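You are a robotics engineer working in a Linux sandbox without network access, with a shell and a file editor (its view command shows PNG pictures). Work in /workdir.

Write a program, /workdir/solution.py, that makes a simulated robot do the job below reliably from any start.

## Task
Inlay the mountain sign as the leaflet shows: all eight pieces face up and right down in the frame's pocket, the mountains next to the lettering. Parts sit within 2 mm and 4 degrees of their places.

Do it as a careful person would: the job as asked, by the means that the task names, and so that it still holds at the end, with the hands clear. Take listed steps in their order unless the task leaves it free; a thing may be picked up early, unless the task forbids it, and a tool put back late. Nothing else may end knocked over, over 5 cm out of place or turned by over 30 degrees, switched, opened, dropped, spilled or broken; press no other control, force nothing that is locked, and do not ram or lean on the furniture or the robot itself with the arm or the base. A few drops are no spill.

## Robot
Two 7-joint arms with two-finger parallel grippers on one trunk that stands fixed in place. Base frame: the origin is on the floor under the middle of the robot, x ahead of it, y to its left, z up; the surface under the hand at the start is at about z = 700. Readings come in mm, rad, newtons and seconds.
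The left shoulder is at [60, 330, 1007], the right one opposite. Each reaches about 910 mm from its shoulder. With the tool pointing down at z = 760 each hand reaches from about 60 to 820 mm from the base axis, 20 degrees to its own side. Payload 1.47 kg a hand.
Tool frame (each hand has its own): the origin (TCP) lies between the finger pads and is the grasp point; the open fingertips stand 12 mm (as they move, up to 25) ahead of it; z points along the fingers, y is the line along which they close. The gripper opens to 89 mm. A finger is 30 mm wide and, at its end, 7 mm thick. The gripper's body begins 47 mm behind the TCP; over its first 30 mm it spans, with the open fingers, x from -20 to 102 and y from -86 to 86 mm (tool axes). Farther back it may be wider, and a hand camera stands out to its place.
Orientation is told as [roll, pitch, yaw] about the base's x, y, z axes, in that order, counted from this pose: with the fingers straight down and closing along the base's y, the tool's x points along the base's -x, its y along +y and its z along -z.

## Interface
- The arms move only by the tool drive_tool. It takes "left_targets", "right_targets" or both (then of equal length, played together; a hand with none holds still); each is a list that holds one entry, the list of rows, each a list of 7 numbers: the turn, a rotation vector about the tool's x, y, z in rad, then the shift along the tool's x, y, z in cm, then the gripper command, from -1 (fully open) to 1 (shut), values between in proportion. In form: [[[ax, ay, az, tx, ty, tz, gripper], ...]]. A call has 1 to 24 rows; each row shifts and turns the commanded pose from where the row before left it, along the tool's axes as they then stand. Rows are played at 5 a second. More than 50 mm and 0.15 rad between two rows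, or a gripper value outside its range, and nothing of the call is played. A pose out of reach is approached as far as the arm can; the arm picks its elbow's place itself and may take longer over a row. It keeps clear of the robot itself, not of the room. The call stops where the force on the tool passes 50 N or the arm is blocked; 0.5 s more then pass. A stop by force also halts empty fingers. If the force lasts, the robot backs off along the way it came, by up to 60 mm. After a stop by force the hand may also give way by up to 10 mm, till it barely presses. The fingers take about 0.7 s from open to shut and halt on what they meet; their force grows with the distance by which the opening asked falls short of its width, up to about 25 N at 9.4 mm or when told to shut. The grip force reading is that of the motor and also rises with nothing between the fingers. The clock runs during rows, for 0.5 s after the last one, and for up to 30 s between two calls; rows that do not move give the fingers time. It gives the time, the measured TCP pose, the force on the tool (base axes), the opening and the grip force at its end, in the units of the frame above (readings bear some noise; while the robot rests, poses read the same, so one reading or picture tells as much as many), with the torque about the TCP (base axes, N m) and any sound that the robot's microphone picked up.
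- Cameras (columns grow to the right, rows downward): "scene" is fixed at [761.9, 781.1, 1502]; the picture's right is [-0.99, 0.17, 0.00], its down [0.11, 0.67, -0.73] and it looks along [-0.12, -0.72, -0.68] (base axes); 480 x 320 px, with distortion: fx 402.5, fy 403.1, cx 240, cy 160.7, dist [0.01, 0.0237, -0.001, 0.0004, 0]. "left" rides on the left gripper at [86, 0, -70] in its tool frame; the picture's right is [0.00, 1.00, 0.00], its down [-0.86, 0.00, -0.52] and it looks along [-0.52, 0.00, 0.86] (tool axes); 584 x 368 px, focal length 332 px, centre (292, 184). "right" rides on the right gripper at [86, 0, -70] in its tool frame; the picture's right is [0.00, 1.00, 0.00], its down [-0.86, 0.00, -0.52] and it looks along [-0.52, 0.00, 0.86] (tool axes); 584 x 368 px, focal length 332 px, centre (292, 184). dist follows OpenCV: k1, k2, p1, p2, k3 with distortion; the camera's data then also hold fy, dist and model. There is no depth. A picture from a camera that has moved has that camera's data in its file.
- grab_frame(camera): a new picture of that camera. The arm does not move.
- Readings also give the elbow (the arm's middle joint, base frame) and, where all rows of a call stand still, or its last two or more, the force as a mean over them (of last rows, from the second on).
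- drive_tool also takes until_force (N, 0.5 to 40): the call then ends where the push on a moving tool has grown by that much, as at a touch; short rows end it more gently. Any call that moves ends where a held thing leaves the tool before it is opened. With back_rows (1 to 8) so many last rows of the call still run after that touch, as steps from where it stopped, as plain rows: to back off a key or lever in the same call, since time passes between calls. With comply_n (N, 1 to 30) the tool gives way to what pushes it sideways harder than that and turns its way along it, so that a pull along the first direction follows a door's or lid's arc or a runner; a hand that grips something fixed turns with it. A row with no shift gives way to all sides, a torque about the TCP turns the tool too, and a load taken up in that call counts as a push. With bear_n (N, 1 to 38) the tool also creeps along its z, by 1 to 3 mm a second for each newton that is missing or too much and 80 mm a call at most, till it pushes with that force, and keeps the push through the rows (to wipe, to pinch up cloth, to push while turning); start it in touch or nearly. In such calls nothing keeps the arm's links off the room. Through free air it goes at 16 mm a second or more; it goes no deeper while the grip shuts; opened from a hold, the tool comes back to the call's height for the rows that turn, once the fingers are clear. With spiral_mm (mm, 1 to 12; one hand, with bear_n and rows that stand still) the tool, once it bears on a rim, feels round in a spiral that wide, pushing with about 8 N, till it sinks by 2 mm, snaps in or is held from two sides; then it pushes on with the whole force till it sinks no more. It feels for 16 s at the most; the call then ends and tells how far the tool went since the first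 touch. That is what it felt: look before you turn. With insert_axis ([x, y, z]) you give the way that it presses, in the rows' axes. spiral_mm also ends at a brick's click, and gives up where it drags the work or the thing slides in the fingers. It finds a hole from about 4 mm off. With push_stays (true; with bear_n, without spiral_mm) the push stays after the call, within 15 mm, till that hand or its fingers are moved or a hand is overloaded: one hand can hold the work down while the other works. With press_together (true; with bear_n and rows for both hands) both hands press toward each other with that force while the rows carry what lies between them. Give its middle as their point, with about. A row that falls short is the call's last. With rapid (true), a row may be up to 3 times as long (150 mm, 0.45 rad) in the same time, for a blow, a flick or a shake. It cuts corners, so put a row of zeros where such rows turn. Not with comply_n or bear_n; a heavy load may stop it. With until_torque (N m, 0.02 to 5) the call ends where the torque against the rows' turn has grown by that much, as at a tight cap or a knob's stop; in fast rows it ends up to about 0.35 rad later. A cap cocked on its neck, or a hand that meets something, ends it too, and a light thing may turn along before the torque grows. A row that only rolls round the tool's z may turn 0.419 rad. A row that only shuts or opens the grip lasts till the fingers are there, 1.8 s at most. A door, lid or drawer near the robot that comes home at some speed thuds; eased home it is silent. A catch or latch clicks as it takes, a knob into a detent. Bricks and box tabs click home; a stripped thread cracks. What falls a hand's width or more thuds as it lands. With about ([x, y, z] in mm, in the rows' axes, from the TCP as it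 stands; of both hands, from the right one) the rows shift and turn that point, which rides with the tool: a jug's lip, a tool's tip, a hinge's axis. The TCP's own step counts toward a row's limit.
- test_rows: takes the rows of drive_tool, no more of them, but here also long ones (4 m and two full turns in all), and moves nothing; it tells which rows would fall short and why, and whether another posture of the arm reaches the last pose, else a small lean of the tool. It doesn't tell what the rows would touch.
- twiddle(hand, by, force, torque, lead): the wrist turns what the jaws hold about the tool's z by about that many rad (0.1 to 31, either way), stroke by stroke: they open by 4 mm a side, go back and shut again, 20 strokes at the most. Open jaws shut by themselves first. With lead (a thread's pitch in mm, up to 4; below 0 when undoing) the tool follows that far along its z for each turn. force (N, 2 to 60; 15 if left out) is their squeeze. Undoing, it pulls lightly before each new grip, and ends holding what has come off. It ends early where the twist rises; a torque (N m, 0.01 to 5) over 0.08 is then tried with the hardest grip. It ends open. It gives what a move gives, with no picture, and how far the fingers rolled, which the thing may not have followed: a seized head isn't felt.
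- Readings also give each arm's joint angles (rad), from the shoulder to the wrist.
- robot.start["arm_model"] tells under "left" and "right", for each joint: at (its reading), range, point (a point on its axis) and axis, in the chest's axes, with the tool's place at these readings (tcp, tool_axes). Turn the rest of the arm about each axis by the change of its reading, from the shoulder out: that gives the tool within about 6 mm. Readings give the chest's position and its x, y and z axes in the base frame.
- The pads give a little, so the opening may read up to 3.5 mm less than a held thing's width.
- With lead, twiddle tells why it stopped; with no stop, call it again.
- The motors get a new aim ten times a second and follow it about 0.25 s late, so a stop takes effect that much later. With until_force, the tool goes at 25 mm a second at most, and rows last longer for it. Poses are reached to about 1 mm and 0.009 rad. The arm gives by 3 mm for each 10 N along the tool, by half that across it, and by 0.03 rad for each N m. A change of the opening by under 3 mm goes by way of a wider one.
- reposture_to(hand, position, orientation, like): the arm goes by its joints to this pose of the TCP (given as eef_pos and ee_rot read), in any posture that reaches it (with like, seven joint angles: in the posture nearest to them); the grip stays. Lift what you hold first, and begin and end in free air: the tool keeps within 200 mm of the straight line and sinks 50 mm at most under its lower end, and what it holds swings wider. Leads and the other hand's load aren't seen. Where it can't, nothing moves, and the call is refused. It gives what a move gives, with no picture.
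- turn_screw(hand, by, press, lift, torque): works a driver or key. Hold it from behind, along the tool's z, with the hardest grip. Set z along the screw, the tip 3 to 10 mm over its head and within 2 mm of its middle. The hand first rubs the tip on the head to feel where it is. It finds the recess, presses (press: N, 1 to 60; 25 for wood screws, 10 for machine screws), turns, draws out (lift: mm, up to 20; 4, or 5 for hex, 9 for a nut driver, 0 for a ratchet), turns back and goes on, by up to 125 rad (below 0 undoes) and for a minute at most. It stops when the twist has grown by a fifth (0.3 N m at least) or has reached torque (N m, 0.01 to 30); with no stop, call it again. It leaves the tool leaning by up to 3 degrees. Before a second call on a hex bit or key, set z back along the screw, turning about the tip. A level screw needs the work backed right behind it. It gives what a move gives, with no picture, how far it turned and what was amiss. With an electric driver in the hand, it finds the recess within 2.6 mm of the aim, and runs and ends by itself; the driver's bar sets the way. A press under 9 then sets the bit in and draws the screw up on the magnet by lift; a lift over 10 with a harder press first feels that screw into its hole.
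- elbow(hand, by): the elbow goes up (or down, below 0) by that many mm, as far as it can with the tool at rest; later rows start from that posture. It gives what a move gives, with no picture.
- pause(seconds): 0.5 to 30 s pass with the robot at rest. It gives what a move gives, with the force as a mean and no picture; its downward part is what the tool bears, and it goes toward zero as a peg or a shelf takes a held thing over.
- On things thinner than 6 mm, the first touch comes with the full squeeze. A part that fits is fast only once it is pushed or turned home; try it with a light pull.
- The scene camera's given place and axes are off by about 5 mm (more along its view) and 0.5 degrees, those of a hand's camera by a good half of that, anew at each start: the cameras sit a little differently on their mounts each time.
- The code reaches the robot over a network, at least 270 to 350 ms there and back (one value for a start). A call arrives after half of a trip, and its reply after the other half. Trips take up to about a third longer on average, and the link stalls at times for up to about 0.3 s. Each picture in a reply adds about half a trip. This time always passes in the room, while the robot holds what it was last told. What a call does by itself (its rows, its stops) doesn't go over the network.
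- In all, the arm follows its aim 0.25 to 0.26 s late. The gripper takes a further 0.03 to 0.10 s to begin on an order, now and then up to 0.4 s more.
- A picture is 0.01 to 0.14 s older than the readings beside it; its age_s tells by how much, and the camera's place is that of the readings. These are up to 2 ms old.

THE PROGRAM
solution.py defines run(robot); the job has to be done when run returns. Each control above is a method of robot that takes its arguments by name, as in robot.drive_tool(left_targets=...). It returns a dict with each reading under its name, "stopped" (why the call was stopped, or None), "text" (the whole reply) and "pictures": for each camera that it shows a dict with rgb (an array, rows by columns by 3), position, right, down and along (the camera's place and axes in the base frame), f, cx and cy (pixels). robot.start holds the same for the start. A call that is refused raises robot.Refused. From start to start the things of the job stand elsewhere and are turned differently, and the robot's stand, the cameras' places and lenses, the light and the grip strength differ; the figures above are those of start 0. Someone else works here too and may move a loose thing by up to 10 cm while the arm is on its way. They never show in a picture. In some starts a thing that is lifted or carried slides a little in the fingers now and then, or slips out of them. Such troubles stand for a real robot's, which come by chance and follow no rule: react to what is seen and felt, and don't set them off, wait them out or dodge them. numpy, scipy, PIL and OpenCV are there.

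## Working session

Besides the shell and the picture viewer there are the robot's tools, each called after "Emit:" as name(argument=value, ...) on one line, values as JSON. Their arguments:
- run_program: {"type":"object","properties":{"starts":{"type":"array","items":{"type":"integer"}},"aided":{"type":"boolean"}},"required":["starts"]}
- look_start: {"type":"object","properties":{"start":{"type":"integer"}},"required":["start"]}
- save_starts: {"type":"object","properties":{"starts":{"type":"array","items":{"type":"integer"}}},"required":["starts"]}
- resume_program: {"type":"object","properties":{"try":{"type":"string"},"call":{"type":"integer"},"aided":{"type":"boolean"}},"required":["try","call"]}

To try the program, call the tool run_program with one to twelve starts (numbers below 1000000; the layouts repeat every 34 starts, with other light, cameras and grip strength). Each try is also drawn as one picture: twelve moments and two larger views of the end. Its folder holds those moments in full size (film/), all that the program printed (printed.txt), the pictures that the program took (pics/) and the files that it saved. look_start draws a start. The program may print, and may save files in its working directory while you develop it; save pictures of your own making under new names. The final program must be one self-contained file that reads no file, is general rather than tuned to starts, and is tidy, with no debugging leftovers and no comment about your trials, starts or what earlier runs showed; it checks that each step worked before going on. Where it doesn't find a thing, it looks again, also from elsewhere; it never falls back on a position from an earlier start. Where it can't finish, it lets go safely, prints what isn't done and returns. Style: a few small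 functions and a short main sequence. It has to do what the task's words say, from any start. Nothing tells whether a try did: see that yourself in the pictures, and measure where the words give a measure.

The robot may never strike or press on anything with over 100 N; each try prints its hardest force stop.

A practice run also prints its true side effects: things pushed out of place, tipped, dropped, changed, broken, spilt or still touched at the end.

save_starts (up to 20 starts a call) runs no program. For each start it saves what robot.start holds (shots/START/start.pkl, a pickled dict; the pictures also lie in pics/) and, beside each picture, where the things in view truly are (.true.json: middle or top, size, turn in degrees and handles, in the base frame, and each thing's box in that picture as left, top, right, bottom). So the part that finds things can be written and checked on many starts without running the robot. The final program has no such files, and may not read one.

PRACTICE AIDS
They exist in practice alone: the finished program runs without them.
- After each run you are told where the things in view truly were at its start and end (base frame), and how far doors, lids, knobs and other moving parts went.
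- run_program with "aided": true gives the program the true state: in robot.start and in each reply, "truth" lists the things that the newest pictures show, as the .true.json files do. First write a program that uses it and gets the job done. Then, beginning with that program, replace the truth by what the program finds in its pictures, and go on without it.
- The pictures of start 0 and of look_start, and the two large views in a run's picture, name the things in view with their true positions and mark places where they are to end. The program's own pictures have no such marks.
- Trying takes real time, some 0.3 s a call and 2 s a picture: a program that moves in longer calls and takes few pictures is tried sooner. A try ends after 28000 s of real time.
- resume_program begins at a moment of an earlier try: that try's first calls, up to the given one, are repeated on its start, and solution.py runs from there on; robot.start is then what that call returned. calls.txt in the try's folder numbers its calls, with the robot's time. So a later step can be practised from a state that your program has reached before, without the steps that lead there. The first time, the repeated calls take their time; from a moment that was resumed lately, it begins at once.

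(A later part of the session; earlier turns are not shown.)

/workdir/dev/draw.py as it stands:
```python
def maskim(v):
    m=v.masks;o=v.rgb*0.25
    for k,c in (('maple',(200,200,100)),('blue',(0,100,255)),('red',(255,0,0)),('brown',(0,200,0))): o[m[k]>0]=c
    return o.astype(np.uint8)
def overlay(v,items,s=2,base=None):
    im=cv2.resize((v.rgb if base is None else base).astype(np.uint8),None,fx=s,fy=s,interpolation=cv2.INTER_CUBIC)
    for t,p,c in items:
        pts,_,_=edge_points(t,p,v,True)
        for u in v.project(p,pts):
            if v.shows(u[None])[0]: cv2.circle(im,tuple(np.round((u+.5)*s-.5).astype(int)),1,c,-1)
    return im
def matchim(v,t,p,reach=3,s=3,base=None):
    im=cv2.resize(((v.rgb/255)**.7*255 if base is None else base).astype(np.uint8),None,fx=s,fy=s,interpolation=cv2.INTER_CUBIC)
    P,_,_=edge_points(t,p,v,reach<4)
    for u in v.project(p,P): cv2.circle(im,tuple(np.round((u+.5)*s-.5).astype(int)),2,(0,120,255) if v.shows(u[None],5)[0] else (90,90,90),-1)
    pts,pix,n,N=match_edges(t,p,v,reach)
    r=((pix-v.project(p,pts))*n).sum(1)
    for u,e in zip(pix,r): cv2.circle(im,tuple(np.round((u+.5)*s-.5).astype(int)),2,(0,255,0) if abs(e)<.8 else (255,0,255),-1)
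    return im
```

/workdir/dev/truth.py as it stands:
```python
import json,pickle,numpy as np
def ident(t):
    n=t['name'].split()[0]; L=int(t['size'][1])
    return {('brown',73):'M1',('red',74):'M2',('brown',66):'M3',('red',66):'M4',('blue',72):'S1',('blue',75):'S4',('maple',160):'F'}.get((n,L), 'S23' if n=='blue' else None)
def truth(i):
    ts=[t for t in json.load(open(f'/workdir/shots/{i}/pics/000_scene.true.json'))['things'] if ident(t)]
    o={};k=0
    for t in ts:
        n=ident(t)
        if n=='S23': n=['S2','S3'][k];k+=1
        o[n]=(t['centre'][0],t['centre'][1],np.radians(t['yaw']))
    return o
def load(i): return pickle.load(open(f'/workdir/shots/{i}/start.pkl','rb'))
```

```bash
cd /workdir && cat src/c_arm.py src/d_plan.py
```

```text
# ---------------------------------------------------------------- the arms

UPPER_ARM, FOREARM, FOREARM_KINK, WRIST_OFFSET, TOOL_LENGTH = 297.7, 351.2, 0.222, 76.0, 246.6
EASY_STRETCH, FULL_STRETCH, ROLL_LIMIT = 630.0, 642.0, 2.75
OPEN, SHUT = 89.0, 0.0
TOUCH = 4.0                         # newtons
HIGH = 1030.0                       # the hands pass over everything at this height


def tool(azimuth, lean=0.0):
    """Fingers down, the camera looking along the azimuth, the tips swung that way by lean."""
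    return turn(z=azimuth) @ turn(y=-lean) @ np.diag([-1.0, 1, -1, 1])


def fingertip(gap):
    """How far the fingertips stand ahead of the TCP: they move on arcs."""
    return np.sqrt(55 ** 2 - (gap / 2 - 9) ** 2) - 29.3


def hand_boxes(gap):
    """Boxes round the half of the hand with y > 0, as lower and upper corners in tool axes."""
    tip, inner = fingertip(gap), gap / 2
    return np.array([[(-15, inner, tip - 17), (15, inner + 7.5, tip)],
                     [(-16, inner, tip - 45), (16, inner + 14, tip - 17)],
                     [(-20, 0, tip - 110), (20, inner + 38, tip - 45)],
                     [(-38, 0, -150), (38, 55, -77)],
                     [(20, 0, -115), (103, 20, -47)],
                     [(-48, 0, -290), (48, 48, -150)]])


def box_distance(boxes, points):
    beyond = np.maximum(boxes[:, None, 0] - points, points - boxes[:, None, 1])
    return (np.linalg.norm(np.maximum(beyond, 0), axis=2) + np.minimum(beyond.max(2), 0)).min(0)


def glide(start, end, laps=0, step=40.0):
    """Poses on a straight line, eased in and out, with so many extra turns about the tool."""
    axis = np.cross(start[:3, 2], end[:3, 2])
    swing = unit(axis) * np.arctan2(np.linalg.norm(axis), start[:3, 2] @ end[:3, 2])
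    spin = heading(inverse(turn(*swing) @ start) @ end) + 2 * np.pi * laps
    way = end[:3, 3] - start[:3, 3]
    rows = max(np.linalg.norm(way) / step, np.hypot(spin, np.linalg.norm(swing)) / 0.14)
    shares = np.ones(max(1, int(np.ceil(rows))))
    shares = np.r_[0.5, shares, 0.5] if rows > 1 else shares
    poses = []
    for share in np.cumsum(shares) / shares.sum():
        pose = turn(*swing * share) @ start @ turn(z=spin * share)
        pose[:3, 3] = start[:3, 3] + way * share
        poses.append(pose)
    return poses


class Arm:
    def __init__(self, robot, side):
        self.robot, self.side = robot, side
        self.reading = robot.start
        self.gap = OPEN                     # the opening last asked for
        self.shoulder = (np.array(robot.start["chest position"])
                         + robot.start["arm_model"][side]["point"][0])
        picture = robot.start["pictures"][side]
        self.white = table_white(picture["rgb"])
        self.given_mount = inverse(self.pose) @ camera_pose(picture)
        self.mount = self.given_mount       # refined by calibrate()
        self.calibrated = False
        self.load = None                    # the piece in the fingers

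    def read(self, name):
        return self.reading[f"{self.side}_{name}"]

    @property
    def pose(self):
        pose = shift(*self.read("eef_pos"))
        pose[:3, :3] = Rotation.from_euler("xyz", self.read("ee_rot")).as_matrix()
        return pose @ tool(0)

    @property
    def roll(self):
        """The last joint's angle about the tool's z."""
        return self.read("joint angles")[6] * (1 if self.side == "right" else -1)

    @property
    def holding(self):
        return self.gap == SHUT and self.read("finger_gap") > 10

    def posture(self, pose):
        """Stretch from shoulder to wrist, last joint's angle, wrist and forearm, elbow up."""
        x, _, z, tcp = pose[:3].T
        flange = tcp - TOOL_LENGTH * z
        forearm = unit(flange - self.shoulder)
        for _ in range(3):
            outward = unit(forearm - (forearm @ z) * z)
            wrist = flange - WRIST_OFFSET * outward
            stretch = np.linalg.norm(wrist - self.shoulder)
            line = (wrist - self.shoulder) / stretch
            cosine = (stretch ** 2 + FOREARM ** 2 - UPPER_ARM ** 2) / (2 * stretch * FOREARM)
            bend = np.arccos(min(cosine, 1)) + FOREARM_KINK
            forearm = line * np.cos(bend) - unit([0, 0, 1] - line * line[2]) * np.sin(bend)
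        return stretch, np.arctan2(-outward @ pose[:3, 1], outward @ x), wrist, forearm

    def reaches(self, pose, limit=EASY_STRETCH):
        stretch, roll, _, forearm = self.posture(pose)
        return 220 < stretch < limit and abs(roll) < ROLL_LIMIT and forearm @ pose[:3, 2] < 0.985

    def line(self, start, roll, end, step=40.0):
        """A glide that turns the way the last joint allows, and that joint's angle at its end."""
        rolls = np.unwrap([roll] + [self.posture(p)[1] for p in [start] + glide(start, end)])
        final = self.posture(end)[1]
        return glide(start, end, round((final - rolls[-1]) / (2 * np.pi)), step), final

    def rows(self, poses):
        grip = 1 - 2 * self.gap / OPEN
        steps = [inverse(a) @ b for a, b in zip([self.pose] + poses, poses)]
        return [[*map(float, rotvec(s)), *map(float, s[:3, 3] / 10), float(grip)] for s in steps]

    def can_follow(self, legs):
        """Ask the robot whether it gets through these paths, one after the other."""
        each = 24 // len(legs)
        poses = [leg[k] for leg in legs
                 for k in np.unique(np.linspace(-1, len(leg) - 1, each + 1)[1:].clip(0).astype(int))]
        reply = self.robot.test_rows(**{f"{self.side}_targets": [self.rows(poses)]})
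        return "short" not in reply["text"]

    def drive(self, poses, rest=0, **options):
        """Go through the poses. Returns why the robot stopped early, or None."""
        rows = self.rows(poses + poses[-1:] * rest)
        for first in range(0, len(rows), 24):
            targets = {f"{self.side}_targets": [rows[first:first + 24]]}
            self.reading = self.robot.drive_tool(**targets, **options)
            if self.load and ("left the tool" in (self.reading["stopped"] or "") or not self.holding):
                self.load.pose = self.pose @ inverse(self.load.grasp)
                name, self.load = self.load.name, None
                raise Trouble(f"the {name} slipped out of the fingers")
            if self.reading["stopped"]:
                break
        return self.reading["stopped"]

    def follow(self, poses):
        """Go through free air."""
        stopped = self.drive(poses, rest=2)
        if stopped or apart(self.pose, poses[-1])[0] > 10 or apart(self.pose, poses[-1])[1] > 0.08:
            raise Trouble(stopped or f"the {self.side} arm fell short")

    def move(self, pose, step=15.0):
        self.follow(glide(self.pose, pose, step=step))

    def feel(self, pose, force, step=4.0):
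        """Go slowly toward a pose and stop at a touch. Returns whether something stopped it."""
        return bool(self.drive(glide(self.pose, pose, step=step), until_force=force))

    def settle(self, pose, tolerance=0.35):
        """Take up the play in the joints with small steps."""
        for _ in range(8):
            miss = inverse(self.pose) @ pose
            if max(np.abs(miss[:3, 3]) * [1, 1, 0.6]) < tolerance and apart(self.pose, pose)[1] < 0.009:
                break
            log("    miss", miss[:3, 3], np.degrees(rotvec(miss)))
            self.drive([self.pose @ twist(0.7 * np.r_[miss[:3, 3], rotvec(miss)])])

    def grip(self, gap):
        self.gap, self.load = gap, None
        self.drive([self.pose], rest=2)

    def look(self):
        return View(self, self.robot.grab_frame(camera=self.side)["pictures"][self.side])


# ---------------------------------------------------------------- planning

PINCH, DEEP = 4.5, 12.0             # how far below a piece's face the fingertips grip
WIDTH = STRIP - 2 * KERF


class Bench:
    """What is known of the work place, and which arm is at work."""

    def __init__(self, robot):
        self.arms = [Arm(robot, "left"), Arm(robot, "right")]
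        self.frame = Frame()
        self.pieces = [Piece(strip, sky) for sky in (False, True) for strip in range(4)]
        self.others = np.zeros((0, 3))      # points on everything else that stands up
        self.ground = []                    # places where things were seen to lie on the table
        self.active = None
        self.refresh()

    @property
    def inlaid(self):
        return [piece for piece in self.pieces if piece.inlaid]

    @property
    def level(self):
        """The table's height."""
        return TABLE if self.frame.pose is None else self.frame.pose[2, 3]

    def refresh(self, without=None):
        """Gather the points that the hand has to keep clear of, each with a margin."""
        for piece in self.inlaid:
            piece.pose = self.frame.pose @ piece.slot
        things = [t for t in [self.frame, *self.pieces] if t.pose is not None and t is not without]
        known = np.concatenate([np.zeros((0, 3))] + [apply(t.pose, t.skin) for t in things])
        self.points = np.r_[known, self.others]
        self.margins = np.r_[np.zeros(len(known)), np.clip((self.others[:, 2] - TABLE) / 8, 2, 8)]
        self.tree = cKDTree(self.points)

    def clearance(self, arm, pose, gap, load=None, above=0.0):
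        """Free distance round the hand, its forearm and its load (corners in tool axes)."""
        boxes = hand_boxes(gap)
        if load is not None:
            load = np.c_[load[:, 0], np.abs(load[:, 1]), load[:, 2]]
            boxes = np.r_[boxes, [[load.min(0) * [1, 0, 1], load.max(0)]]]
        _, _, wrist, forearm = arm.posture(pose)
        links = wrist - np.outer([0, 70, 140, 210], forearm)
        free = min(60.0, self.tree.query(links)[0].min() - 68)
        local = apply(inverse(pose), self.points)
        local[:, 1] = np.abs(local[:, 1])
        near = ((local > boxes[:, 0].min(0) - 30) & (local < boxes[:, 1].max(0) + 30)).all(axis=1)
        near &= self.points[:, 2] > above
        if near.any():
            free = min(free, (box_distance(boxes, local[near]) - self.margins[near]).min())
        up = pose[2, :3] * [1, 0, 1] - [0, abs(pose[2, 1]), 0]
        lowest = np.minimum(boxes[2:6, 0] * up, boxes[2:6, 1] * up).sum(1).min() + pose[2, 3]
        return min(free, lowest - TABLE - 5)


def raised(arm, pose, height):
    """The pose lifted to a height, and drawn toward the shoulder as far as the arm needs."""
    pose = shift(z=max(0, height - pose[2, 3])) @ pose
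    inward = unit((arm.shoulder - pose[:3, 3]) * [1, 1, 0])
    for _ in range(40):
        if arm.posture(pose)[0] < FULL_STRETCH:
            break
        pose = shift(*inward * 8) @ pose
    return pose


def route(bench, arm, start, roll, end, gap, load=None):
    """The lowest clear way between two poses in free air, as a list of poses."""
    wanted = min([20] + [bench.clearance(arm, p, gap, load) for p in (start, end)]) - 2
    ways = []
    lowest = max(start[2, 3], end[2, 3])
    for height in [0, *np.arange(lowest + 20, HIGH, 50), HIGH]:
        stops = [start, raised(arm, start, height), raised(arm, end, height), end]
        path, angle = [], roll
        for a, b in zip(stops, stops[1:]):
            if np.abs(a - b).max() > 1e-3:
                leg, angle = arm.line(a, angle, b, step=40.0 if load is None else 30.0)
                path += leg
        path = path or [end]
        free = min(bench.clearance(arm, p, gap, load) for p in path)
        if free >= wanted:
            return path
        ways.append((free, path))
    free, path = max(ways, key=lambda w: w[0])
    if free < min(wanted, 3):
        raise Trouble("no clear way")
    return path


def viewpoints(bench, arm, target, distance, roll=None, lean=0.0, lowest=TABLE + 60):
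    """Hand poses with the camera aimed at a point, those near this roll and lean first."""
    roll, found = arm.roll if roll is None else roll, []
    for azimuth, extra in itertools.product(np.radians(np.arange(0, 360, 15)),
                                            (0, -0.2, 0.2, -0.4, 0.4)):
        pose = tool(azimuth, lean + extra)
        pose = shift(*target - apply(pose @ arm.mount, np.array([0, 0, distance]))) @ pose
        if arm.reaches(pose, EASY_STRETCH - 15) and pose[2, 3] > lowest:
            found.append((abs(arm.posture(pose)[1] - roll) + 5 * abs(extra), pose))
    return (pose for _, pose in sorted(found, key=lambda f: f[0])
            if bench.clearance(arm, pose, OPEN) > 25)


def touching(bench, arm, point):
    """The handiest clear pose of the hand with the shut fingertips on a point."""
    found = []
    for azimuth, lean in itertools.product(np.arange(16) * np.pi / 8, (0, 0.15, -0.15, 0.3, -0.3)):
        pose = tool(heading(bench.frame.pose) + azimuth, lean)
        tip = np.array([12 * np.sign(lean), 0, fingertip(SHUT)])
        pose = shift(*point - apply(pose, tip) + [0, 0, 3 * np.sin(abs(lean))]) @ pose
        if arm.reaches(pose, EASY_STRETCH + 5) and arm.reaches(shift(z=40) @ pose, FULL_STRETCH):
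            found.append((abs(arm.posture(pose)[1] - arm.roll) + 4 * abs(lean), pose))
    for _, pose in sorted(found, key=lambda f: f[0]):
        if bench.clearance(arm, pose, SHUT, above=point[2] + 3) > 2:
            return pose
    raise Trouble("no room for the fingertips")


def pad_points(width, azimuth, lean, depth):
    """Tool pose that puts the pads' lowest corner so deep under z = 0, and the pad under z = 0."""
    pad = np.mgrid[-15:15.1:1.0, 0:1, -30:0.1:0.5].reshape(3, -1).T + [0, 0, fingertip(width)]
    pose = tool(azimuth, lean)
    pad = apply(pose, pad)
    rise = -depth - pad[:, 2].min()
    return shift(z=rise) @ pose, pad[pad[:, 2] + rise < 0]


def pinch(piece, azimuth, lean):
    """Tool pose in a piece's axes for a grip on the top of its two parallel sides.

    The fingers then fit over the neighbours: they stay short of the piece's underside by more
    than the pocket is shallower than it, and beside a sky piece they stay behind the peaks.
    """
    pose, pad = pad_points(WIDTH, azimuth, lean, PINCH)
    ys = np.sort(piece.outline[:, 1])
    if piece.sky:
        along = ys[1] + 4 - pad_points(WIDTH, azimuth, lean, DEEP)[1][:, 1].min()
    else:
        along = min(0, ys[2] - 14) - pad[:, 1].mean()
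    across = (piece.outline[:, 0].min() + piece.outline[:, 0].max()) / 2
    return shift(across, along, piece.height) @ pose


def holds(piece):
    """Deep grips with one pad flat on a side: tool pose in the piece's axes, width and strain."""
    for a, b, normal in sides(piece.outline):
        depths = (a - piece.outline) @ normal
        width, along = depths.max(), unit(b - a)
        opposite = piece.outline[depths > width - 0.01] @ along
        low, high = max(a @ along, opposite.min()), min(b @ along, opposite.max())
        parallel = len(opposite) == 2
        if normal[0] < -0.99 or not (parallel or a @ along + 3 < low < b @ along - 3):
            continue
        spot = np.clip(0, low + 8, high - 8) if parallel else low
        middle = along * spot + normal * (a @ normal - width / 2)
        for flip, skew, lean in itertools.product((0, np.pi), (0, -0.15, 0.15),
                                                  np.radians(np.arange(-45, 46, 5))):
            azimuth = np.arctan2(along[1], along[0]) + flip + skew
            pose, pad = pad_points(width, azimuth, lean, DEEP + 4 * abs(lean))
            strain = 2 * abs(lean) + 3 * abs(skew) + (0 if parallel else 0.6)
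            yield shift(*middle - pad[:, :2].mean(0), piece.height) @ pose, width, strain


class Plan:
    """One pick and place: the tool's pose in the piece's axes, and where the piece is to go."""

    def __init__(self, arm, grasp, width, cost, limit, goal=None):
        self.arm, self.grasp, self.width, self.cost, self.limit = arm, grasp, width, cost, limit
        self.goal = goal                    # a pose on the table, or None for its slot
        self.gap = None


def hover(pose):
    """Where the hand waits before a grasp: back along the fingers, with the piece in view."""
    return pose @ shift(z=-60)


def overhead(arm, pose):
    """Where the hand carries a piece to or from this pose."""
    return raised(arm, pose, pose[2, 3] + 50)


def room_to_grasp(bench, plan, place):
    """The best opening of the fingers for a piece at a place, and the clearance with it."""
    pose, best = place @ plan.grasp, (-np.inf, None)
    if not (plan.arm.reaches(pose, plan.limit) and plan.arm.reaches(hover(pose), plan.limit)):
        return best
    for spare in (9.0, 6.0, 3.5):
        gap = plan.width + 2 * spare
        free = min(bench.clearance(plan.arm, pose @ shift(z=-back), gap) for back in (0, 30, 60))
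        best = max(best, (min(free, spare - 1), gap))
        if free > 5:
            break
    return best


def slot_plans(bench, piece):
    """Pinches with which an arm can put a piece into its slot, the most comfortable first."""
    plans = []
    for arm, azimuth, lean in itertools.product(bench.arms, (np.pi / 2, -np.pi / 2),
                                                np.radians(np.arange(-20, 21, 4))):
        grasp = pinch(piece, azimuth, lean)
        pose = bench.frame.pose @ piece.slot @ grasp
        if not (arm.reaches(pose, EASY_STRETCH + 5) and arm.reaches(shift(z=50) @ pose, FULL_STRETCH)):
            continue
        free = bench.clearance(arm, pose, WIDTH + 10, above=TABLE + 42)
        if free > 4:
            cost = (12 * lean ** 2 + 2 * abs(lean) + max(0, arm.posture(pose)[0] - 600) / 50
                    + max(0, 20 - free) / 10 + 0.4 * (arm is not bench.active)
                    + 0.3 * (not arm.calibrated))
            plans.append(Plan(arm, grasp, WIDTH, cost, EASY_STRETCH + 5))
    return sorted(plans, key=lambda p: p.cost)


def direct_plans(bench, piece):
    """Ways to take a piece from where it lies straight into its slot."""
    plans, possible = [], slot_plans(bench, piece)
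    for plan in possible:
        if plan.cost > possible[0].cost + 1.5:
            break
        free, plan.gap = room_to_grasp(bench, plan, piece.pose)
        if free >= 2:
            rolls = [plan.arm.posture(place @ plan.grasp)[1]
                     for place in (piece.pose, bench.frame.pose @ piece.slot)]
            extra = max(0, 5 - free) / 5 + 0.1 * abs(rolls[0] - rolls[1])
            plans.append((plan.cost + extra, plan))
    return [plan for _, plan in sorted(plans, key=lambda p: p[0])]


def free_spots(bench):
    """Points of the table among the places where things have lain, the roomiest first."""
    hull = cv2.convexHull(np.array(bench.ground, np.float32))
    (x0, y0), (x1, y1) = hull.min(0)[0], hull.max(0)[0]
    spots = np.array([p for p in itertools.product(np.arange(x0, x1, 12.0), np.arange(y0, y1, 12.0))
                      if cv2.pointPolygonTest(hull, tuple(map(float, p)), True) > -5])
    room = cKDTree(bench.points[:, :2]).query(spots)[0]
    chosen = []
    for spot in spots[np.argsort(-room)][:(room > 30).sum()]:
        if all(np.linalg.norm(spot - other) > 30 for other in chosen):
            chosen.append(spot)
    return chosen[:12]


def resting_place(bench, piece, plan):
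    """Where a piece held by this plan can be laid so that it can be inlaid from there."""
    onward, best = slot_plans(bench, piece)[:8], (np.inf, None)
    flat = cKDTree(bench.points[:, :2])
    for spot, extra in itertools.product(free_spots(bench), (0, -0.5, 0.5, -1, 1, -2, 2, np.pi)):
        place = shift(*spot, bench.level) @ turn(z=heading(bench.frame.pose) + extra)
        margin = flat.query(apply(place, piece.skin)[:, :2])[0].min()
        cost = 0.3 * abs(extra) + max(0, 25 - margin) / 15
        if margin < 8 or cost >= best[0] or room_to_grasp(bench, plan, place)[0] < 4:
            continue
        then = next((p for p in onward if room_to_grasp(bench, p, place)[0] >= 4), None)
        cost += then.cost - onward[0].cost if then else 5
        best = min(best, (cost, place), key=lambda b: b[0])
    return best[1]


def fetch_plans(bench, piece):
    """Ways to bring a piece from an awkward place to a better one on the table."""
    plans = []
    for arm, (grasp, width, strain) in itertools.product(bench.arms, list(holds(piece))):
        plan = Plan(arm, grasp, width, strain, FULL_STRETCH)
        free, plan.gap = room_to_grasp(bench, plan, piece.pose)
        if free > 0:
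            plan.cost += (max(0, 6 - free) / 2 + 0.3 * (arm is not bench.active)
                          + max(0, arm.posture(piece.pose @ grasp)[0] - 615) / 30)
            plans.append(plan)
    for plan in sorted(plans, key=lambda p: p.cost)[:15]:
        plan.goal = resting_place(bench, piece, plan)
        if plan.goal is not None:
            yield plan
```

```bash
cd /workdir && cat src/e_job.py src/f_work.py dev/logpatch.py dev/off.py
```

```text
# ---------------------------------------------------------------- looking round

def way_to(bench, arm, pose):
    if arm.load is None:
        return route(bench, arm, arm.pose, arm.roll, pose, arm.gap)
    corners = apply(inverse(arm.load.grasp), arm.load.corners)
    return route(bench, arm, arm.pose, arm.roll, pose, arm.read("finger_gap"), corners)


def travel(bench, arm, pose):
    arm.follow(way_to(bench, arm, pose))


def park(bench, arm):
    """Take a hand up and back to its shoulder, out of the other's way."""
    place = shift(arm.shoulder[0] + 240, arm.shoulder[1] * 1.05, HIGH + 10)
    if apart(arm.pose, place)[0] > 30:
        poses = [place @ tool(azimuth) for azimuth in np.radians(np.arange(0, 360, 10))]
        pose = min(filter(arm.reaches, poses), key=lambda p: abs(arm.posture(p)[1] - arm.roll))
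        if arm.pose[2, 3] < HIGH - 10:
            travel(bench, arm, raised(arm, arm.pose, HIGH))
        travel(bench, arm, pose)


def use(bench, arm):
    if bench.active is not arm:
        park(bench, next(other for other in bench.arms if other is not arm))
        bench.active = arm


def look_at(bench, arm, target, distance, **wishes):
    """Take a picture of a point from the first viewpoint that the arm gets to."""
    for pose in itertools.islice(viewpoints(bench, arm, target, distance, **wishes), 6):
        path = way_to(bench, arm, pose)
        if arm.can_follow([path]):
            arm.follow(path)
            return arm.look()
    raise Trouble("no viewpoint")


def nearest_arm(bench, point):
    return min(bench.arms, key=lambda arm: np.linalg.norm(point - arm.shoulder))


def find_frame(bench, views):
    """Look for the frame in these views, then from high over the rest of the table."""
    sweep = iter([(500, 150), (500, -150), (500, 400), (650, 0), (350, 0), (500, -400)])
    while True:
        found = sorted((s for view in views for s in sightings(bench.frame, [view], bench.level)),
                       key=lambda s: -s[0])
        log("frame", [round(s[0], 2) for s in found])
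        if found and found[0][0] > 0.65:
            bench.frame.pose = found[0][1]
            return bench.refresh()
        spot = next(sweep, None)
        if spot is None:
            raise Trouble("the frame is not in sight")
        target = np.array([*spot, TABLE])
        use(bench, nearest_arm(bench, target))
        views = [look_at(bench, bench.active, target, 480, lowest=HIGH - 40)]


def circle(bench, arm, target, distance):
    """Three near pictures of a point from different sides."""
    arm.gap, side = SHUT, np.sign(arm.roll)
    return [look_at(bench, arm, target, distance * share, roll=side * roll, lean=lean)
            for roll, lean, share in ((0.9, -0.2, 1.0), (1.8, 0.15, 1.0), (2.5, -0.3, 1.1))]


def touch(bench, arm, point, above):
    """Feel down onto a point with the shut fingertips. Returns how much higher they stop."""
    pose = touching(bench, arm, point)
    arm.gap = SHUT
    travel(bench, arm, shift(z=above) @ pose)
    arm.feel(shift(z=-9) @ pose, TOUCH, step=2.0)
    log("touched", arm.pose[2, 3] - pose[2, 3], arm.read("wrist_force"), arm.reading["stopped"])
    return arm.pose[2, 3] - pose[2, 3]


def calibrate(bench, arm, views=()):
    """Find how the camera sits on the hand, from near views of the frame and a touch on it."""
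    frame = bench.frame
    near = circle(bench, arm, apply(frame.pose, np.array([0, 0, RIM])), 240)
    views = [view.behind(bench.inlaid) for view in [*views, *near]]
    pose, support = fit(frame, frame.pose, views, LEVEL, (16, 8, 4, 3, 2, 2), mount=True)
    if support < 0.6:
        arm.mount = arm.given_mount
        raise Trouble("the frame does not look the same from all sides")
    frame.pose = pose
    bench.refresh()
    height = touch(bench, arm, apply(pose, np.array([0, -64, RIM])), 20)
    arm.move(overhead(arm, arm.pose))
    if abs(height) > 5:
        raise Trouble("the frame does not feel as high as it looks")
    frame.pose, support = fit(frame, shift(z=height) @ pose, views, FLAT, (16, 8, 4, 3, 2, 2), mount=True)
    log("calibrated", arm.side, support, inverse(arm.given_mount) @ arm.mount, frame.pose)
    arm.calibrated = True
    return near


def find_pieces(bench, views):
    """Give each loose piece that lies flat in view the best sighting that fits no other better."""
    loose = [piece for piece in bench.pieces if not piece.inlaid]
    found = [(score, piece, pose) for piece in loose
             for score, pose in sightings(piece, views, bench.level, FLAT)]
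    seen = []
    for score, piece, pose in sorted(found, key=lambda f: -f[0]):
        if score > 0.72 and piece not in seen and all(apart(pose, p.pose)[0] > 25 for p in seen + bench.inlaid):
            log("found", piece.name, score, pose)
            piece.pose = pose
            seen.append(piece)
    own = [apply(t.pose, t.skin) for t in [bench.frame, *seen]]
    bench.others = bench.others[cKDTree(np.concatenate(own)).query(bench.others)[0] > 15]
    bench.ground += [t.pose[:2, 3] for t in [bench.frame, *seen]]
    bench.refresh()
    return seen


def scan(bench, arm, target, lean, gap):
    """Three pictures from high up and a little apart, to be seen in depth."""
    arm.gap = gap
    first = look_at(bench, arm, target, 520, roll=2.5 * np.sign(arm.roll), lean=lean,
                    lowest=HIGH - 40)
    inward = unit((arm.shoulder - first.hand[:3, 3]) * [1, 1, 0])
    back = unit(inward - (inward @ first.camera[:3, 2]) * first.camera[:3, 2])
    others = []
    for step in (back * np.sign(back[2]), np.cross(first.camera[:3, 2], back)):
        arm.move(shift(*45 * step) @ first.hand, step=30)
        others.append(arm.look())
    return [first, *others]


def note_obstacles(bench, stations, clouds):
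    """Keep the stereo points that stand over the table and don't belong to the frame."""
    points = np.concatenate([apply(s[0].camera, cloud) for s, cloud in zip(stations, clouds)])
    points = points[points[:, 2] > TABLE + 10]
    points = points[np.unique(np.round(points / 5), axis=0, return_index=True)[1]]
    bench.others = points[cKDTree(apply(bench.frame.pose, bench.frame.skin)).query(points)[0] > 15]
    bench.refresh()


def survey(bench):
    """Find the frame, the pieces and whatever else stands near them."""
    middle = bench.frame.pose[:3, 3]
    ahead = unit(middle * [1, 1, 0])
    aside, beyond = np.cross([0, 0, 150], ahead), 120 * ahead + [0, 0, 100]
    arm = nearest_arm(bench, middle)
    use(bench, arm)
    stations = [scan(bench, arm, middle + offset, lean, gap) for offset, lean, gap in (
        (beyond + aside, 0.5, OPEN), (beyond - aside, 0.5, OPEN),
        (-aside - 50 * ahead, 0.1, SHUT), (aside - 50 * ahead, 0.1, SHUT))]
    views = [view for station in stations[2:] for view in station]
    arm.white = table_white(np.concatenate([view.rgb for view in views]))
    clouds = [stereo(station[0], station[1:]) for station in stations]
    find_frame(bench, views[::3])
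    note_obstacles(bench, stations, clouds)
    near = calibrate(bench, arm, views)
    note_obstacles(bench, stations, clouds)
    find_pieces(bench, [station[0] for station in stations] + near)


def seek(bench, piece):
    """Find a piece again, where it was last and else all round the frame."""
    spots = [apply(bench.frame.pose, 210 * np.array([np.cos(angle), np.sin(angle), 0]))
             for angle in np.arange(6) * np.pi / 3 - np.pi / 2]
    for spot in spots if piece.pose is None else [piece.pose[:3, 3], *spots]:
        target = np.r_[spot[:2], bench.level + RIM]
        arm = next((arm for arm in (bench.active, *bench.arms)
                    if list(viewpoints(bench, arm, target, 300))), None)
        if arm is None:
            continue
        ready(bench, arm)
        views = circle(bench, arm, target, 280)
        if piece in find_pieces(bench, views):
            return
        others = [t for t in [bench.frame, *bench.pieces] if t is not piece and t.pose is not None]
        pose, support = locate(piece, views, others, spot[:2], bench.level)
        log("located", piece.name, support, pose, None if pose is None else inverse(bench.frame.pose @ piece.slot) @ pose)
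        if support > 0.7:
            piece.pose = pose
            return bench.refresh()
    raise Trouble(f"the {piece.name} is not in sight")


def ready(bench, arm):
    use(bench, arm)
    if not arm.calibrated:
        calibrate(bench, arm)


# ---------------------------------------------------------------- handling the pieces

# Offsets from each piece's slot along the frame's x and y: where it comes down beside its
# neighbours, where it enters the pocket after easing them aside, and where it is let go.
WAYS_IN = {False: [((1.5, 1.5), (1.5, 1.5), (-0.5, -0.6)),
                   ((2.5, 1.5), (-0.5, 1.5), (-0.5, -0.6)),
                   ((2.5, 1.5), (-0.7, 1.5), (-0.7, -0.6)),
                   ((3.0, 1.5), (-0.7, 1.5), (-0.2, -0.6))],
           True: [((-3.0, 1.5), (0.9, -0.7), (0.0, 0.0)),
                  ((2.5, 4.5), (0.3, -1.1), (0.0, 0.0)),
                  ((2.5, 4.5), (0.0, -1.1), (0.0, 0.0)),
                  ((3.5, 1.5), (-0.6, -0.6), (0.0, 0.0))]}
HELD = np.array([1, 1, 1, 0.01, 0.003, 0.003])          # spreads of a piece that sits fast


def track(thing, pose, view, spread, least=0.6):
    """The pose of a thing that is where it is expected, or nearly so."""
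    fits = [fit(thing, pose, [view], spread, (4, 3, 2))]
    if fits[0][1] < 0.8:
        fits.append(fit(thing, pose, [view], FREE if spread is HELD else spread, (24, 12, 6, 4, 3, 2)))
    found, support = max(fits, key=lambda f: f[1] + 0.08 * (f is fits[0]))
    log("  track", thing.name, [f[1] for f in fits], inverse(pose) @ found)
    if support < least:
        raise Trouble(f"the {thing.name} is not where it was")
    return found


def choose_plan(bench, piece):
    """The best plan for which the robot itself says that it gets through the poses."""
    bench.refresh(without=piece)
    for plan in itertools.chain(direct_plans(bench, piece)[:6], fetch_plans(bench, piece)):
        arm = plan.arm
        bench.refresh()
        ready(bench, arm)
        bench.refresh(without=piece)
        take = piece.pose @ plan.grasp
        leave = (bench.frame.pose @ piece.slot if plan.goal is None else plan.goal) @ plan.grasp
        come = route(bench, arm, arm.pose, arm.roll, hover(take), plan.gap)
        carry = route(bench, arm, overhead(arm, take), arm.posture(take)[1], overhead(arm, leave),
                      plan.width, apply(inverse(plan.grasp), piece.corners))
        log("PLAN", piece.name, arm.side, plan.cost, plan.gap, plan.grasp, plan.goal)
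        if arm.can_follow([come, [take], [overhead(arm, take), *carry], [leave]]):
            return plan
    raise Trouble(f"no way to get hold of the {piece.name}")


def watch(arm):
    """See how the piece sits in the fingers. Returns the view."""
    view, piece = arm.look(), arm.load
    piece.pose = track(piece, view.hand @ inverse(piece.grasp), view, HELD, 0.5)
    piece.grasp = inverse(piece.pose) @ view.hand
    return view


def pick(bench, piece, plan):
    arm = plan.arm
    arm.gap = plan.gap
    travel(bench, arm, hover(piece.pose @ plan.grasp))
    view = arm.look()
    if abs(piece.pose[2, 3] - bench.level) < 2 and slant(piece.pose) < 0.05:
        flat = shift(*piece.pose[:2, 3], bench.level) @ turn(z=heading(piece.pose))
        piece.pose = track(piece, flat, view, FLAT, 0.7)
    pose = piece.pose @ plan.grasp
    arm.move(pose @ shift(z=-35))
    if arm.feel(pose, TOUCH):
        raise Trouble(f"the fingers met something beside the {piece.name}")
    arm.settle(pose, 0.5)
    piece.grasp = inverse(piece.pose) @ arm.pose
    arm.grip(SHUT)
    log("gripped", arm.read("finger_gap"), plan.width, inverse(plan.grasp) @ piece.grasp)
    if not -5 < arm.read("finger_gap") - plan.width < 3:
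        arm.grip(plan.gap)
        raise Trouble(f"the fingers missed the {piece.name}")
    arm.load = piece
    arm.move(overhead(arm, arm.pose), step=12)
    watch(arm)


def lay(bench, arm, place, gap):
    """Set the held piece down on the table and let go of it."""
    piece = arm.load
    travel(bench, arm, overhead(arm, place @ piece.grasp))
    arm.move(shift(z=28) @ place @ piece.grasp)
    arm.feel(shift(z=5) @ place @ piece.grasp, TOUCH)
    arm.feel(shift(z=-3) @ place @ piece.grasp, TOUCH, step=1.0)
    log("laid", inverse(place) @ arm.pose @ inverse(piece.grasp))
    piece.pose = place
    arm.grip(gap)
    arm.move(hover(arm.pose))


def insert(bench, arm):
    """Start the held piece into its slot and let go of it there."""
    def hand(offset, height):
        return bench.frame.pose @ shift(*offset, RIM - FLOOR + height) @ piece.slot @ piece.grasp

    def look():
        view = watch(arm).behind([piece, *bench.inlaid])
        bench.frame.pose = track(bench.frame, bench.frame.pose, view, SETTLED)
        bench.refresh(without=piece)

    def where():
        return inverse(hand((0, 0), 0) @ inverse(piece.grasp)) @ arm.pose @ inverse(piece.grasp), arm.read("wrist_force"), bool(arm.reading["stopped"])

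    piece = arm.load
    beside, aim, rest = WAYS_IN[piece.sky][piece.strip]
    travel(bench, arm, overhead(arm, hand(beside, FLOOR - RIM)))
    for _ in range(4):
        look()
        arm.move(hand(beside, 20))
        arm.settle(hand(beside, 20), 0.7)
        if not arm.feel(hand(beside, 3), TOUCH, step=3.0):
            look()
            arm.feel(hand(aim, 2), 2 * TOUCH, step=1.5)
            arm.settle(hand(aim, 1.5))
            log("aimed", *where())
            arm.feel(hand(aim, -3.2), TOUCH, step=1.0)
        height = arm.pose[2, 3] - hand(aim, 0)[2, 3]
        log("entered", *where())
        if height < -1.5:
            arm.feel(hand(rest, min(height + 0.7, -1.8)), TOUCH, step=1.0)
            log("rested", *where())
            piece.pose = bench.frame.pose @ piece.slot
            arm.grip(WIDTH + 7)
            return arm.move(shift(z=14) @ arm.pose)
        arm.move(shift(z=22 - height) @ arm.pose)
    raise Trouble(f"the {piece.name} does not go into its slot")


def press(bench, arm, piece):
    """Push a piece home with the shut fingertips, and feel that it is right down."""
    spot, slot = np.array([0, 4 * piece.sky, piece.height]), bench.frame.pose @ piece.slot
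    bench.refresh(without=piece)
    start, home = apply(piece.pose, spot), apply(slot, spot)
    height = touch(bench, arm, start, 16) + start[2] - home[2]
    if height > 1.5 and apart(piece.pose, slot)[0] > 1:
        slid = shift(*home[:2]) @ turn(z=heading(inverse(piece.pose) @ slot)) @ shift(*-start[:2])
        arm.drive(glide(arm.pose, slid @ arm.pose, step=1.0), rest=3, bear_n=TOUCH)
        height = apply(arm.pose, np.array([(x, 0, fingertip(SHUT)) for x in (-15, 15)]))[:, 2].min() - home[2]
        log("slid", height, arm.read("wrist_force"))
    arm.move(overhead(arm, arm.pose))
    if abs(height) > 1.5:
        raise Trouble(f"the {piece.name} is not right down")
    piece.inlaid = True


def advance(bench, piece):
    """Inlay a piece, or first bring it to a place from where that can be done."""
    distance, angle = apart(piece.pose, bench.frame.pose @ piece.slot)
    if distance < 9 and angle < 0.3:
        return press(bench, bench.active, piece)
    plan = choose_plan(bench, piece)
    arm, origin = plan.arm, piece.pose
    try:
        pick(bench, piece, plan)
        if plan.goal is None:
            insert(bench, arm)
        else:
            return lay(bench, arm, plan.goal, plan.gap)
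    except Trouble as trouble:
        log("TROUBLE", trouble)
        arm.move(overhead(arm, arm.pose))
        if arm.load:
            lay(bench, arm, origin, plan.gap)
        raise
    press(bench, arm, piece)


def run(robot):
    bench = Bench(robot)
    find_frame(bench, [View(arm, robot.start["pictures"][arm.side]) for arm in bench.arms])
    survey(bench)
    troubles = 0
    for piece in bench.pieces:
        doubt = piece.pose is None
        while troubles < 5 and not piece.inlaid:
            try:
                bench.refresh()
                if doubt:
                    seek(bench, piece)
                doubt = False
                advance(bench, piece)
            except Trouble as trouble:
                print(f"Looking again: {trouble}.")
                troubles, doubt = troubles + 1, True
    park(bench, bench.active)
    for piece in bench.pieces:
        if not piece.inlaid:
            print(f"Not done: the {piece.name} is not inlaid.")
import pickle as _pk
np.set_printoptions(precision=2,suppress=True,linewidth=200)
def _fmt(x):
    if isinstance(x,str): return x[:70]
    if isinstance(x,np.ndarray) and x.shape==(4,4):
        r=rotvec(x)
        if abs(x[2,2])>.5 and x[2,2]>0: return f"<{x[0,3]:.1f} {x[1,3]:.1f} {x[2,3]:.1f} yaw {np.degrees(heading(x)):.1f} tilt {np.degrees(x[2,0]):.1f},{np.degrees(x[2,1]):.1f}>"
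        return f"<{x[0,3]:.1f} {x[1,3]:.1f} {x[2,3]:.1f} az {np.degrees(np.arctan2(-x[1,0],-x[0,0])):.1f} z {x[0,2]:.2f},{x[1,2]:.2f}>"
    if isinstance(x,(float,np.floating)): return f"{x:.2f}"
    if isinstance(x,(list,tuple)): return '['+' '.join(map(_fmt,x))+']'
    return str(x)
_S={'n':0,'clock':0,'views':[]}
def log(*a): print(f"[{_S['n']} {_S['clock']:.0f}s]",*map(_fmt,a))
class _Proxy:
    def __init__(s,r): s._r=r; s.start=r.start; s.Refused=r.Refused
    def __getattr__(s,k):
        f=getattr(s._r,k)
        def g(**kw):
            _S['n']+=1; r=f(**kw); _S['clock']=r.get('clock',_S['clock'])
            if k=='test_rows' and 'short' in r['text']: print('  test:',r['text'][:300])
            if r.get('stopped') and 'as much as was asked' not in r['stopped']: print('  STOP',r['stopped'][:200])
            return r
        return g
_look=Arm.look
def _look2(self):
    pic=self.robot.grab_frame(camera=self.side)["pictures"][self.side]
    _S['views'].append(dict(n=_S['n'],side=self.side,pic={k:v for k,v in pic.items() if k!='rgb'},jpg=cv2.imencode('.png',pic['rgb'])[1],given=self.given_mount,mount=self.mount,white=self.white,gap=self.read("finger_gap")))
    return View(self,pic)
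Arm.look=_look2
_follow=Arm.follow
def _follow2(self,poses):
    try: _follow(self,poses)
    finally:
        if len(poses)>6:
            s,r,_,_=self.posture(self.pose)
            log('  at',self.side,self.pose,f'stretch {s:.0f} roll {r:.2f}/{self.roll:.2f}')
Arm.follow=_follow2
_track=track
def track(thing,pose,view,*a,**k):
    r=None
    try:
        r=_track(thing,pose,view,*a,**k); return r
    finally: _S.setdefault('tracks',[]).append((len(_S['views'])-1,thing.name,pose,r))
_run=run
_Bench=Bench
class Bench(_Bench):
    def __init__(s,r): _Bench.__init__(s,r); _S['bench']=s
def run(robot):
    try: _run(_Proxy(robot))
    finally:
        b=_S.get('bench')
        _pk.dump(dict(views=_S['views'],others=b.others,tracks=_S.get('tracks'),poses=[t.pose for t in [b.frame,*b.pieces]],ground=b.ground),open('dbg.pkl','wb'))
import sys,time,pickle,json,glob; sys.path.insert(0,'/workdir/dev')
from truth import *
exec(''.join(open(f).read() for f in sorted(glob.glob('/workdir/src/[a-f]_*.py'))))
exec(open('/workdir/dev/draw.py').read())
np.set_printoptions(precision=2,suppress=True,linewidth=200)
def log(*a): print(*a)
class R:
    def __init__(s,i): s.start=load(i)
def dbg(run,start=None):
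    d=pickle.load(open(glob.glob(f'/workdir/runs/{run}*/dbg.pkl')[0],'rb'))
    i=int(glob.glob(f'/workdir/runs/{run}*')[0].split('start')[-1])
    b=Bench(R(i%34 if i%34<24 else 0))
    V=[]
    for v in d['views']:
        a=b.arms[v['side']=='right']; a.given_mount=v['given']; a.mount=v['mount']; a.white=v['white']
    for v in d['views']:
        a=b.arms[v['side']=='right']
        a.reading=dict(a.reading); a.reading[a.side+'_finger_gap']=v.get('gap',0)
        V.append(View(a,dict(v['pic'],rgb=cv2.imdecode(v['jpg'],1)))); V[-1].n=v['n']
    for t,p in zip([b.frame,*b.pieces],d['poses']): t.pose=p
    b.others=d.get('others',np.zeros((0,3))); b.ground=d['ground']; b.refresh()
    return b,V,d
def montage(ims,cols=2):
    ims=list(ims)
    while len(ims)%cols: ims.append(np.zeros_like(ims[0]))
    return np.vstack([np.hstack(ims[k:k+cols]) for k in range(0,len(ims),cols)])
def save(name,im): cv2.imwrite('/workdir/dev/'+name,np.ascontiguousarray(im[...,::-1]))
def topmap(b,extra=()):
    s=1.4; im=np.full((1120,1120,3),255,np.uint8)
    def px(p): return (int((400-p[1])*s),int((1100-p[0])*s))
    for g in range(-400,1200,100):
        cv2.line(im,px((g,-500)),px((g,500)),(230,230,230)); cv2.line(im,px((0,g)),px((1200,g)),(230,230,230))
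        cv2.putText(im,str(g),px((g,395)),0,.4,(0,0,0)); cv2.putText(im,str(g),px((310,g)),0,.4,(0,0,0))
    P=b.points[np.argsort(b.points[:,2])]
    for p in P:
        c=cv2.applyColorMap(np.uint8([[np.clip(np.sqrt(max(0,p[2]-700)/280)*255,0,255)]]),cv2.COLORMAP_JET)[0,0][::-1]
        cv2.circle(im,px(p),1,tuple(map(int,c)),-1)
    for t in [b.frame,*b.pieces]:
        if t.pose is not None: cv2.polylines(im,[np.array([px(p) for p in apply(t.pose,at_height(t.outline,0))])],True,(0,0,0))
    for poly,c in extra: cv2.polylines(im,[np.array([px(p) for p in poly])],True,c)
    return im
```

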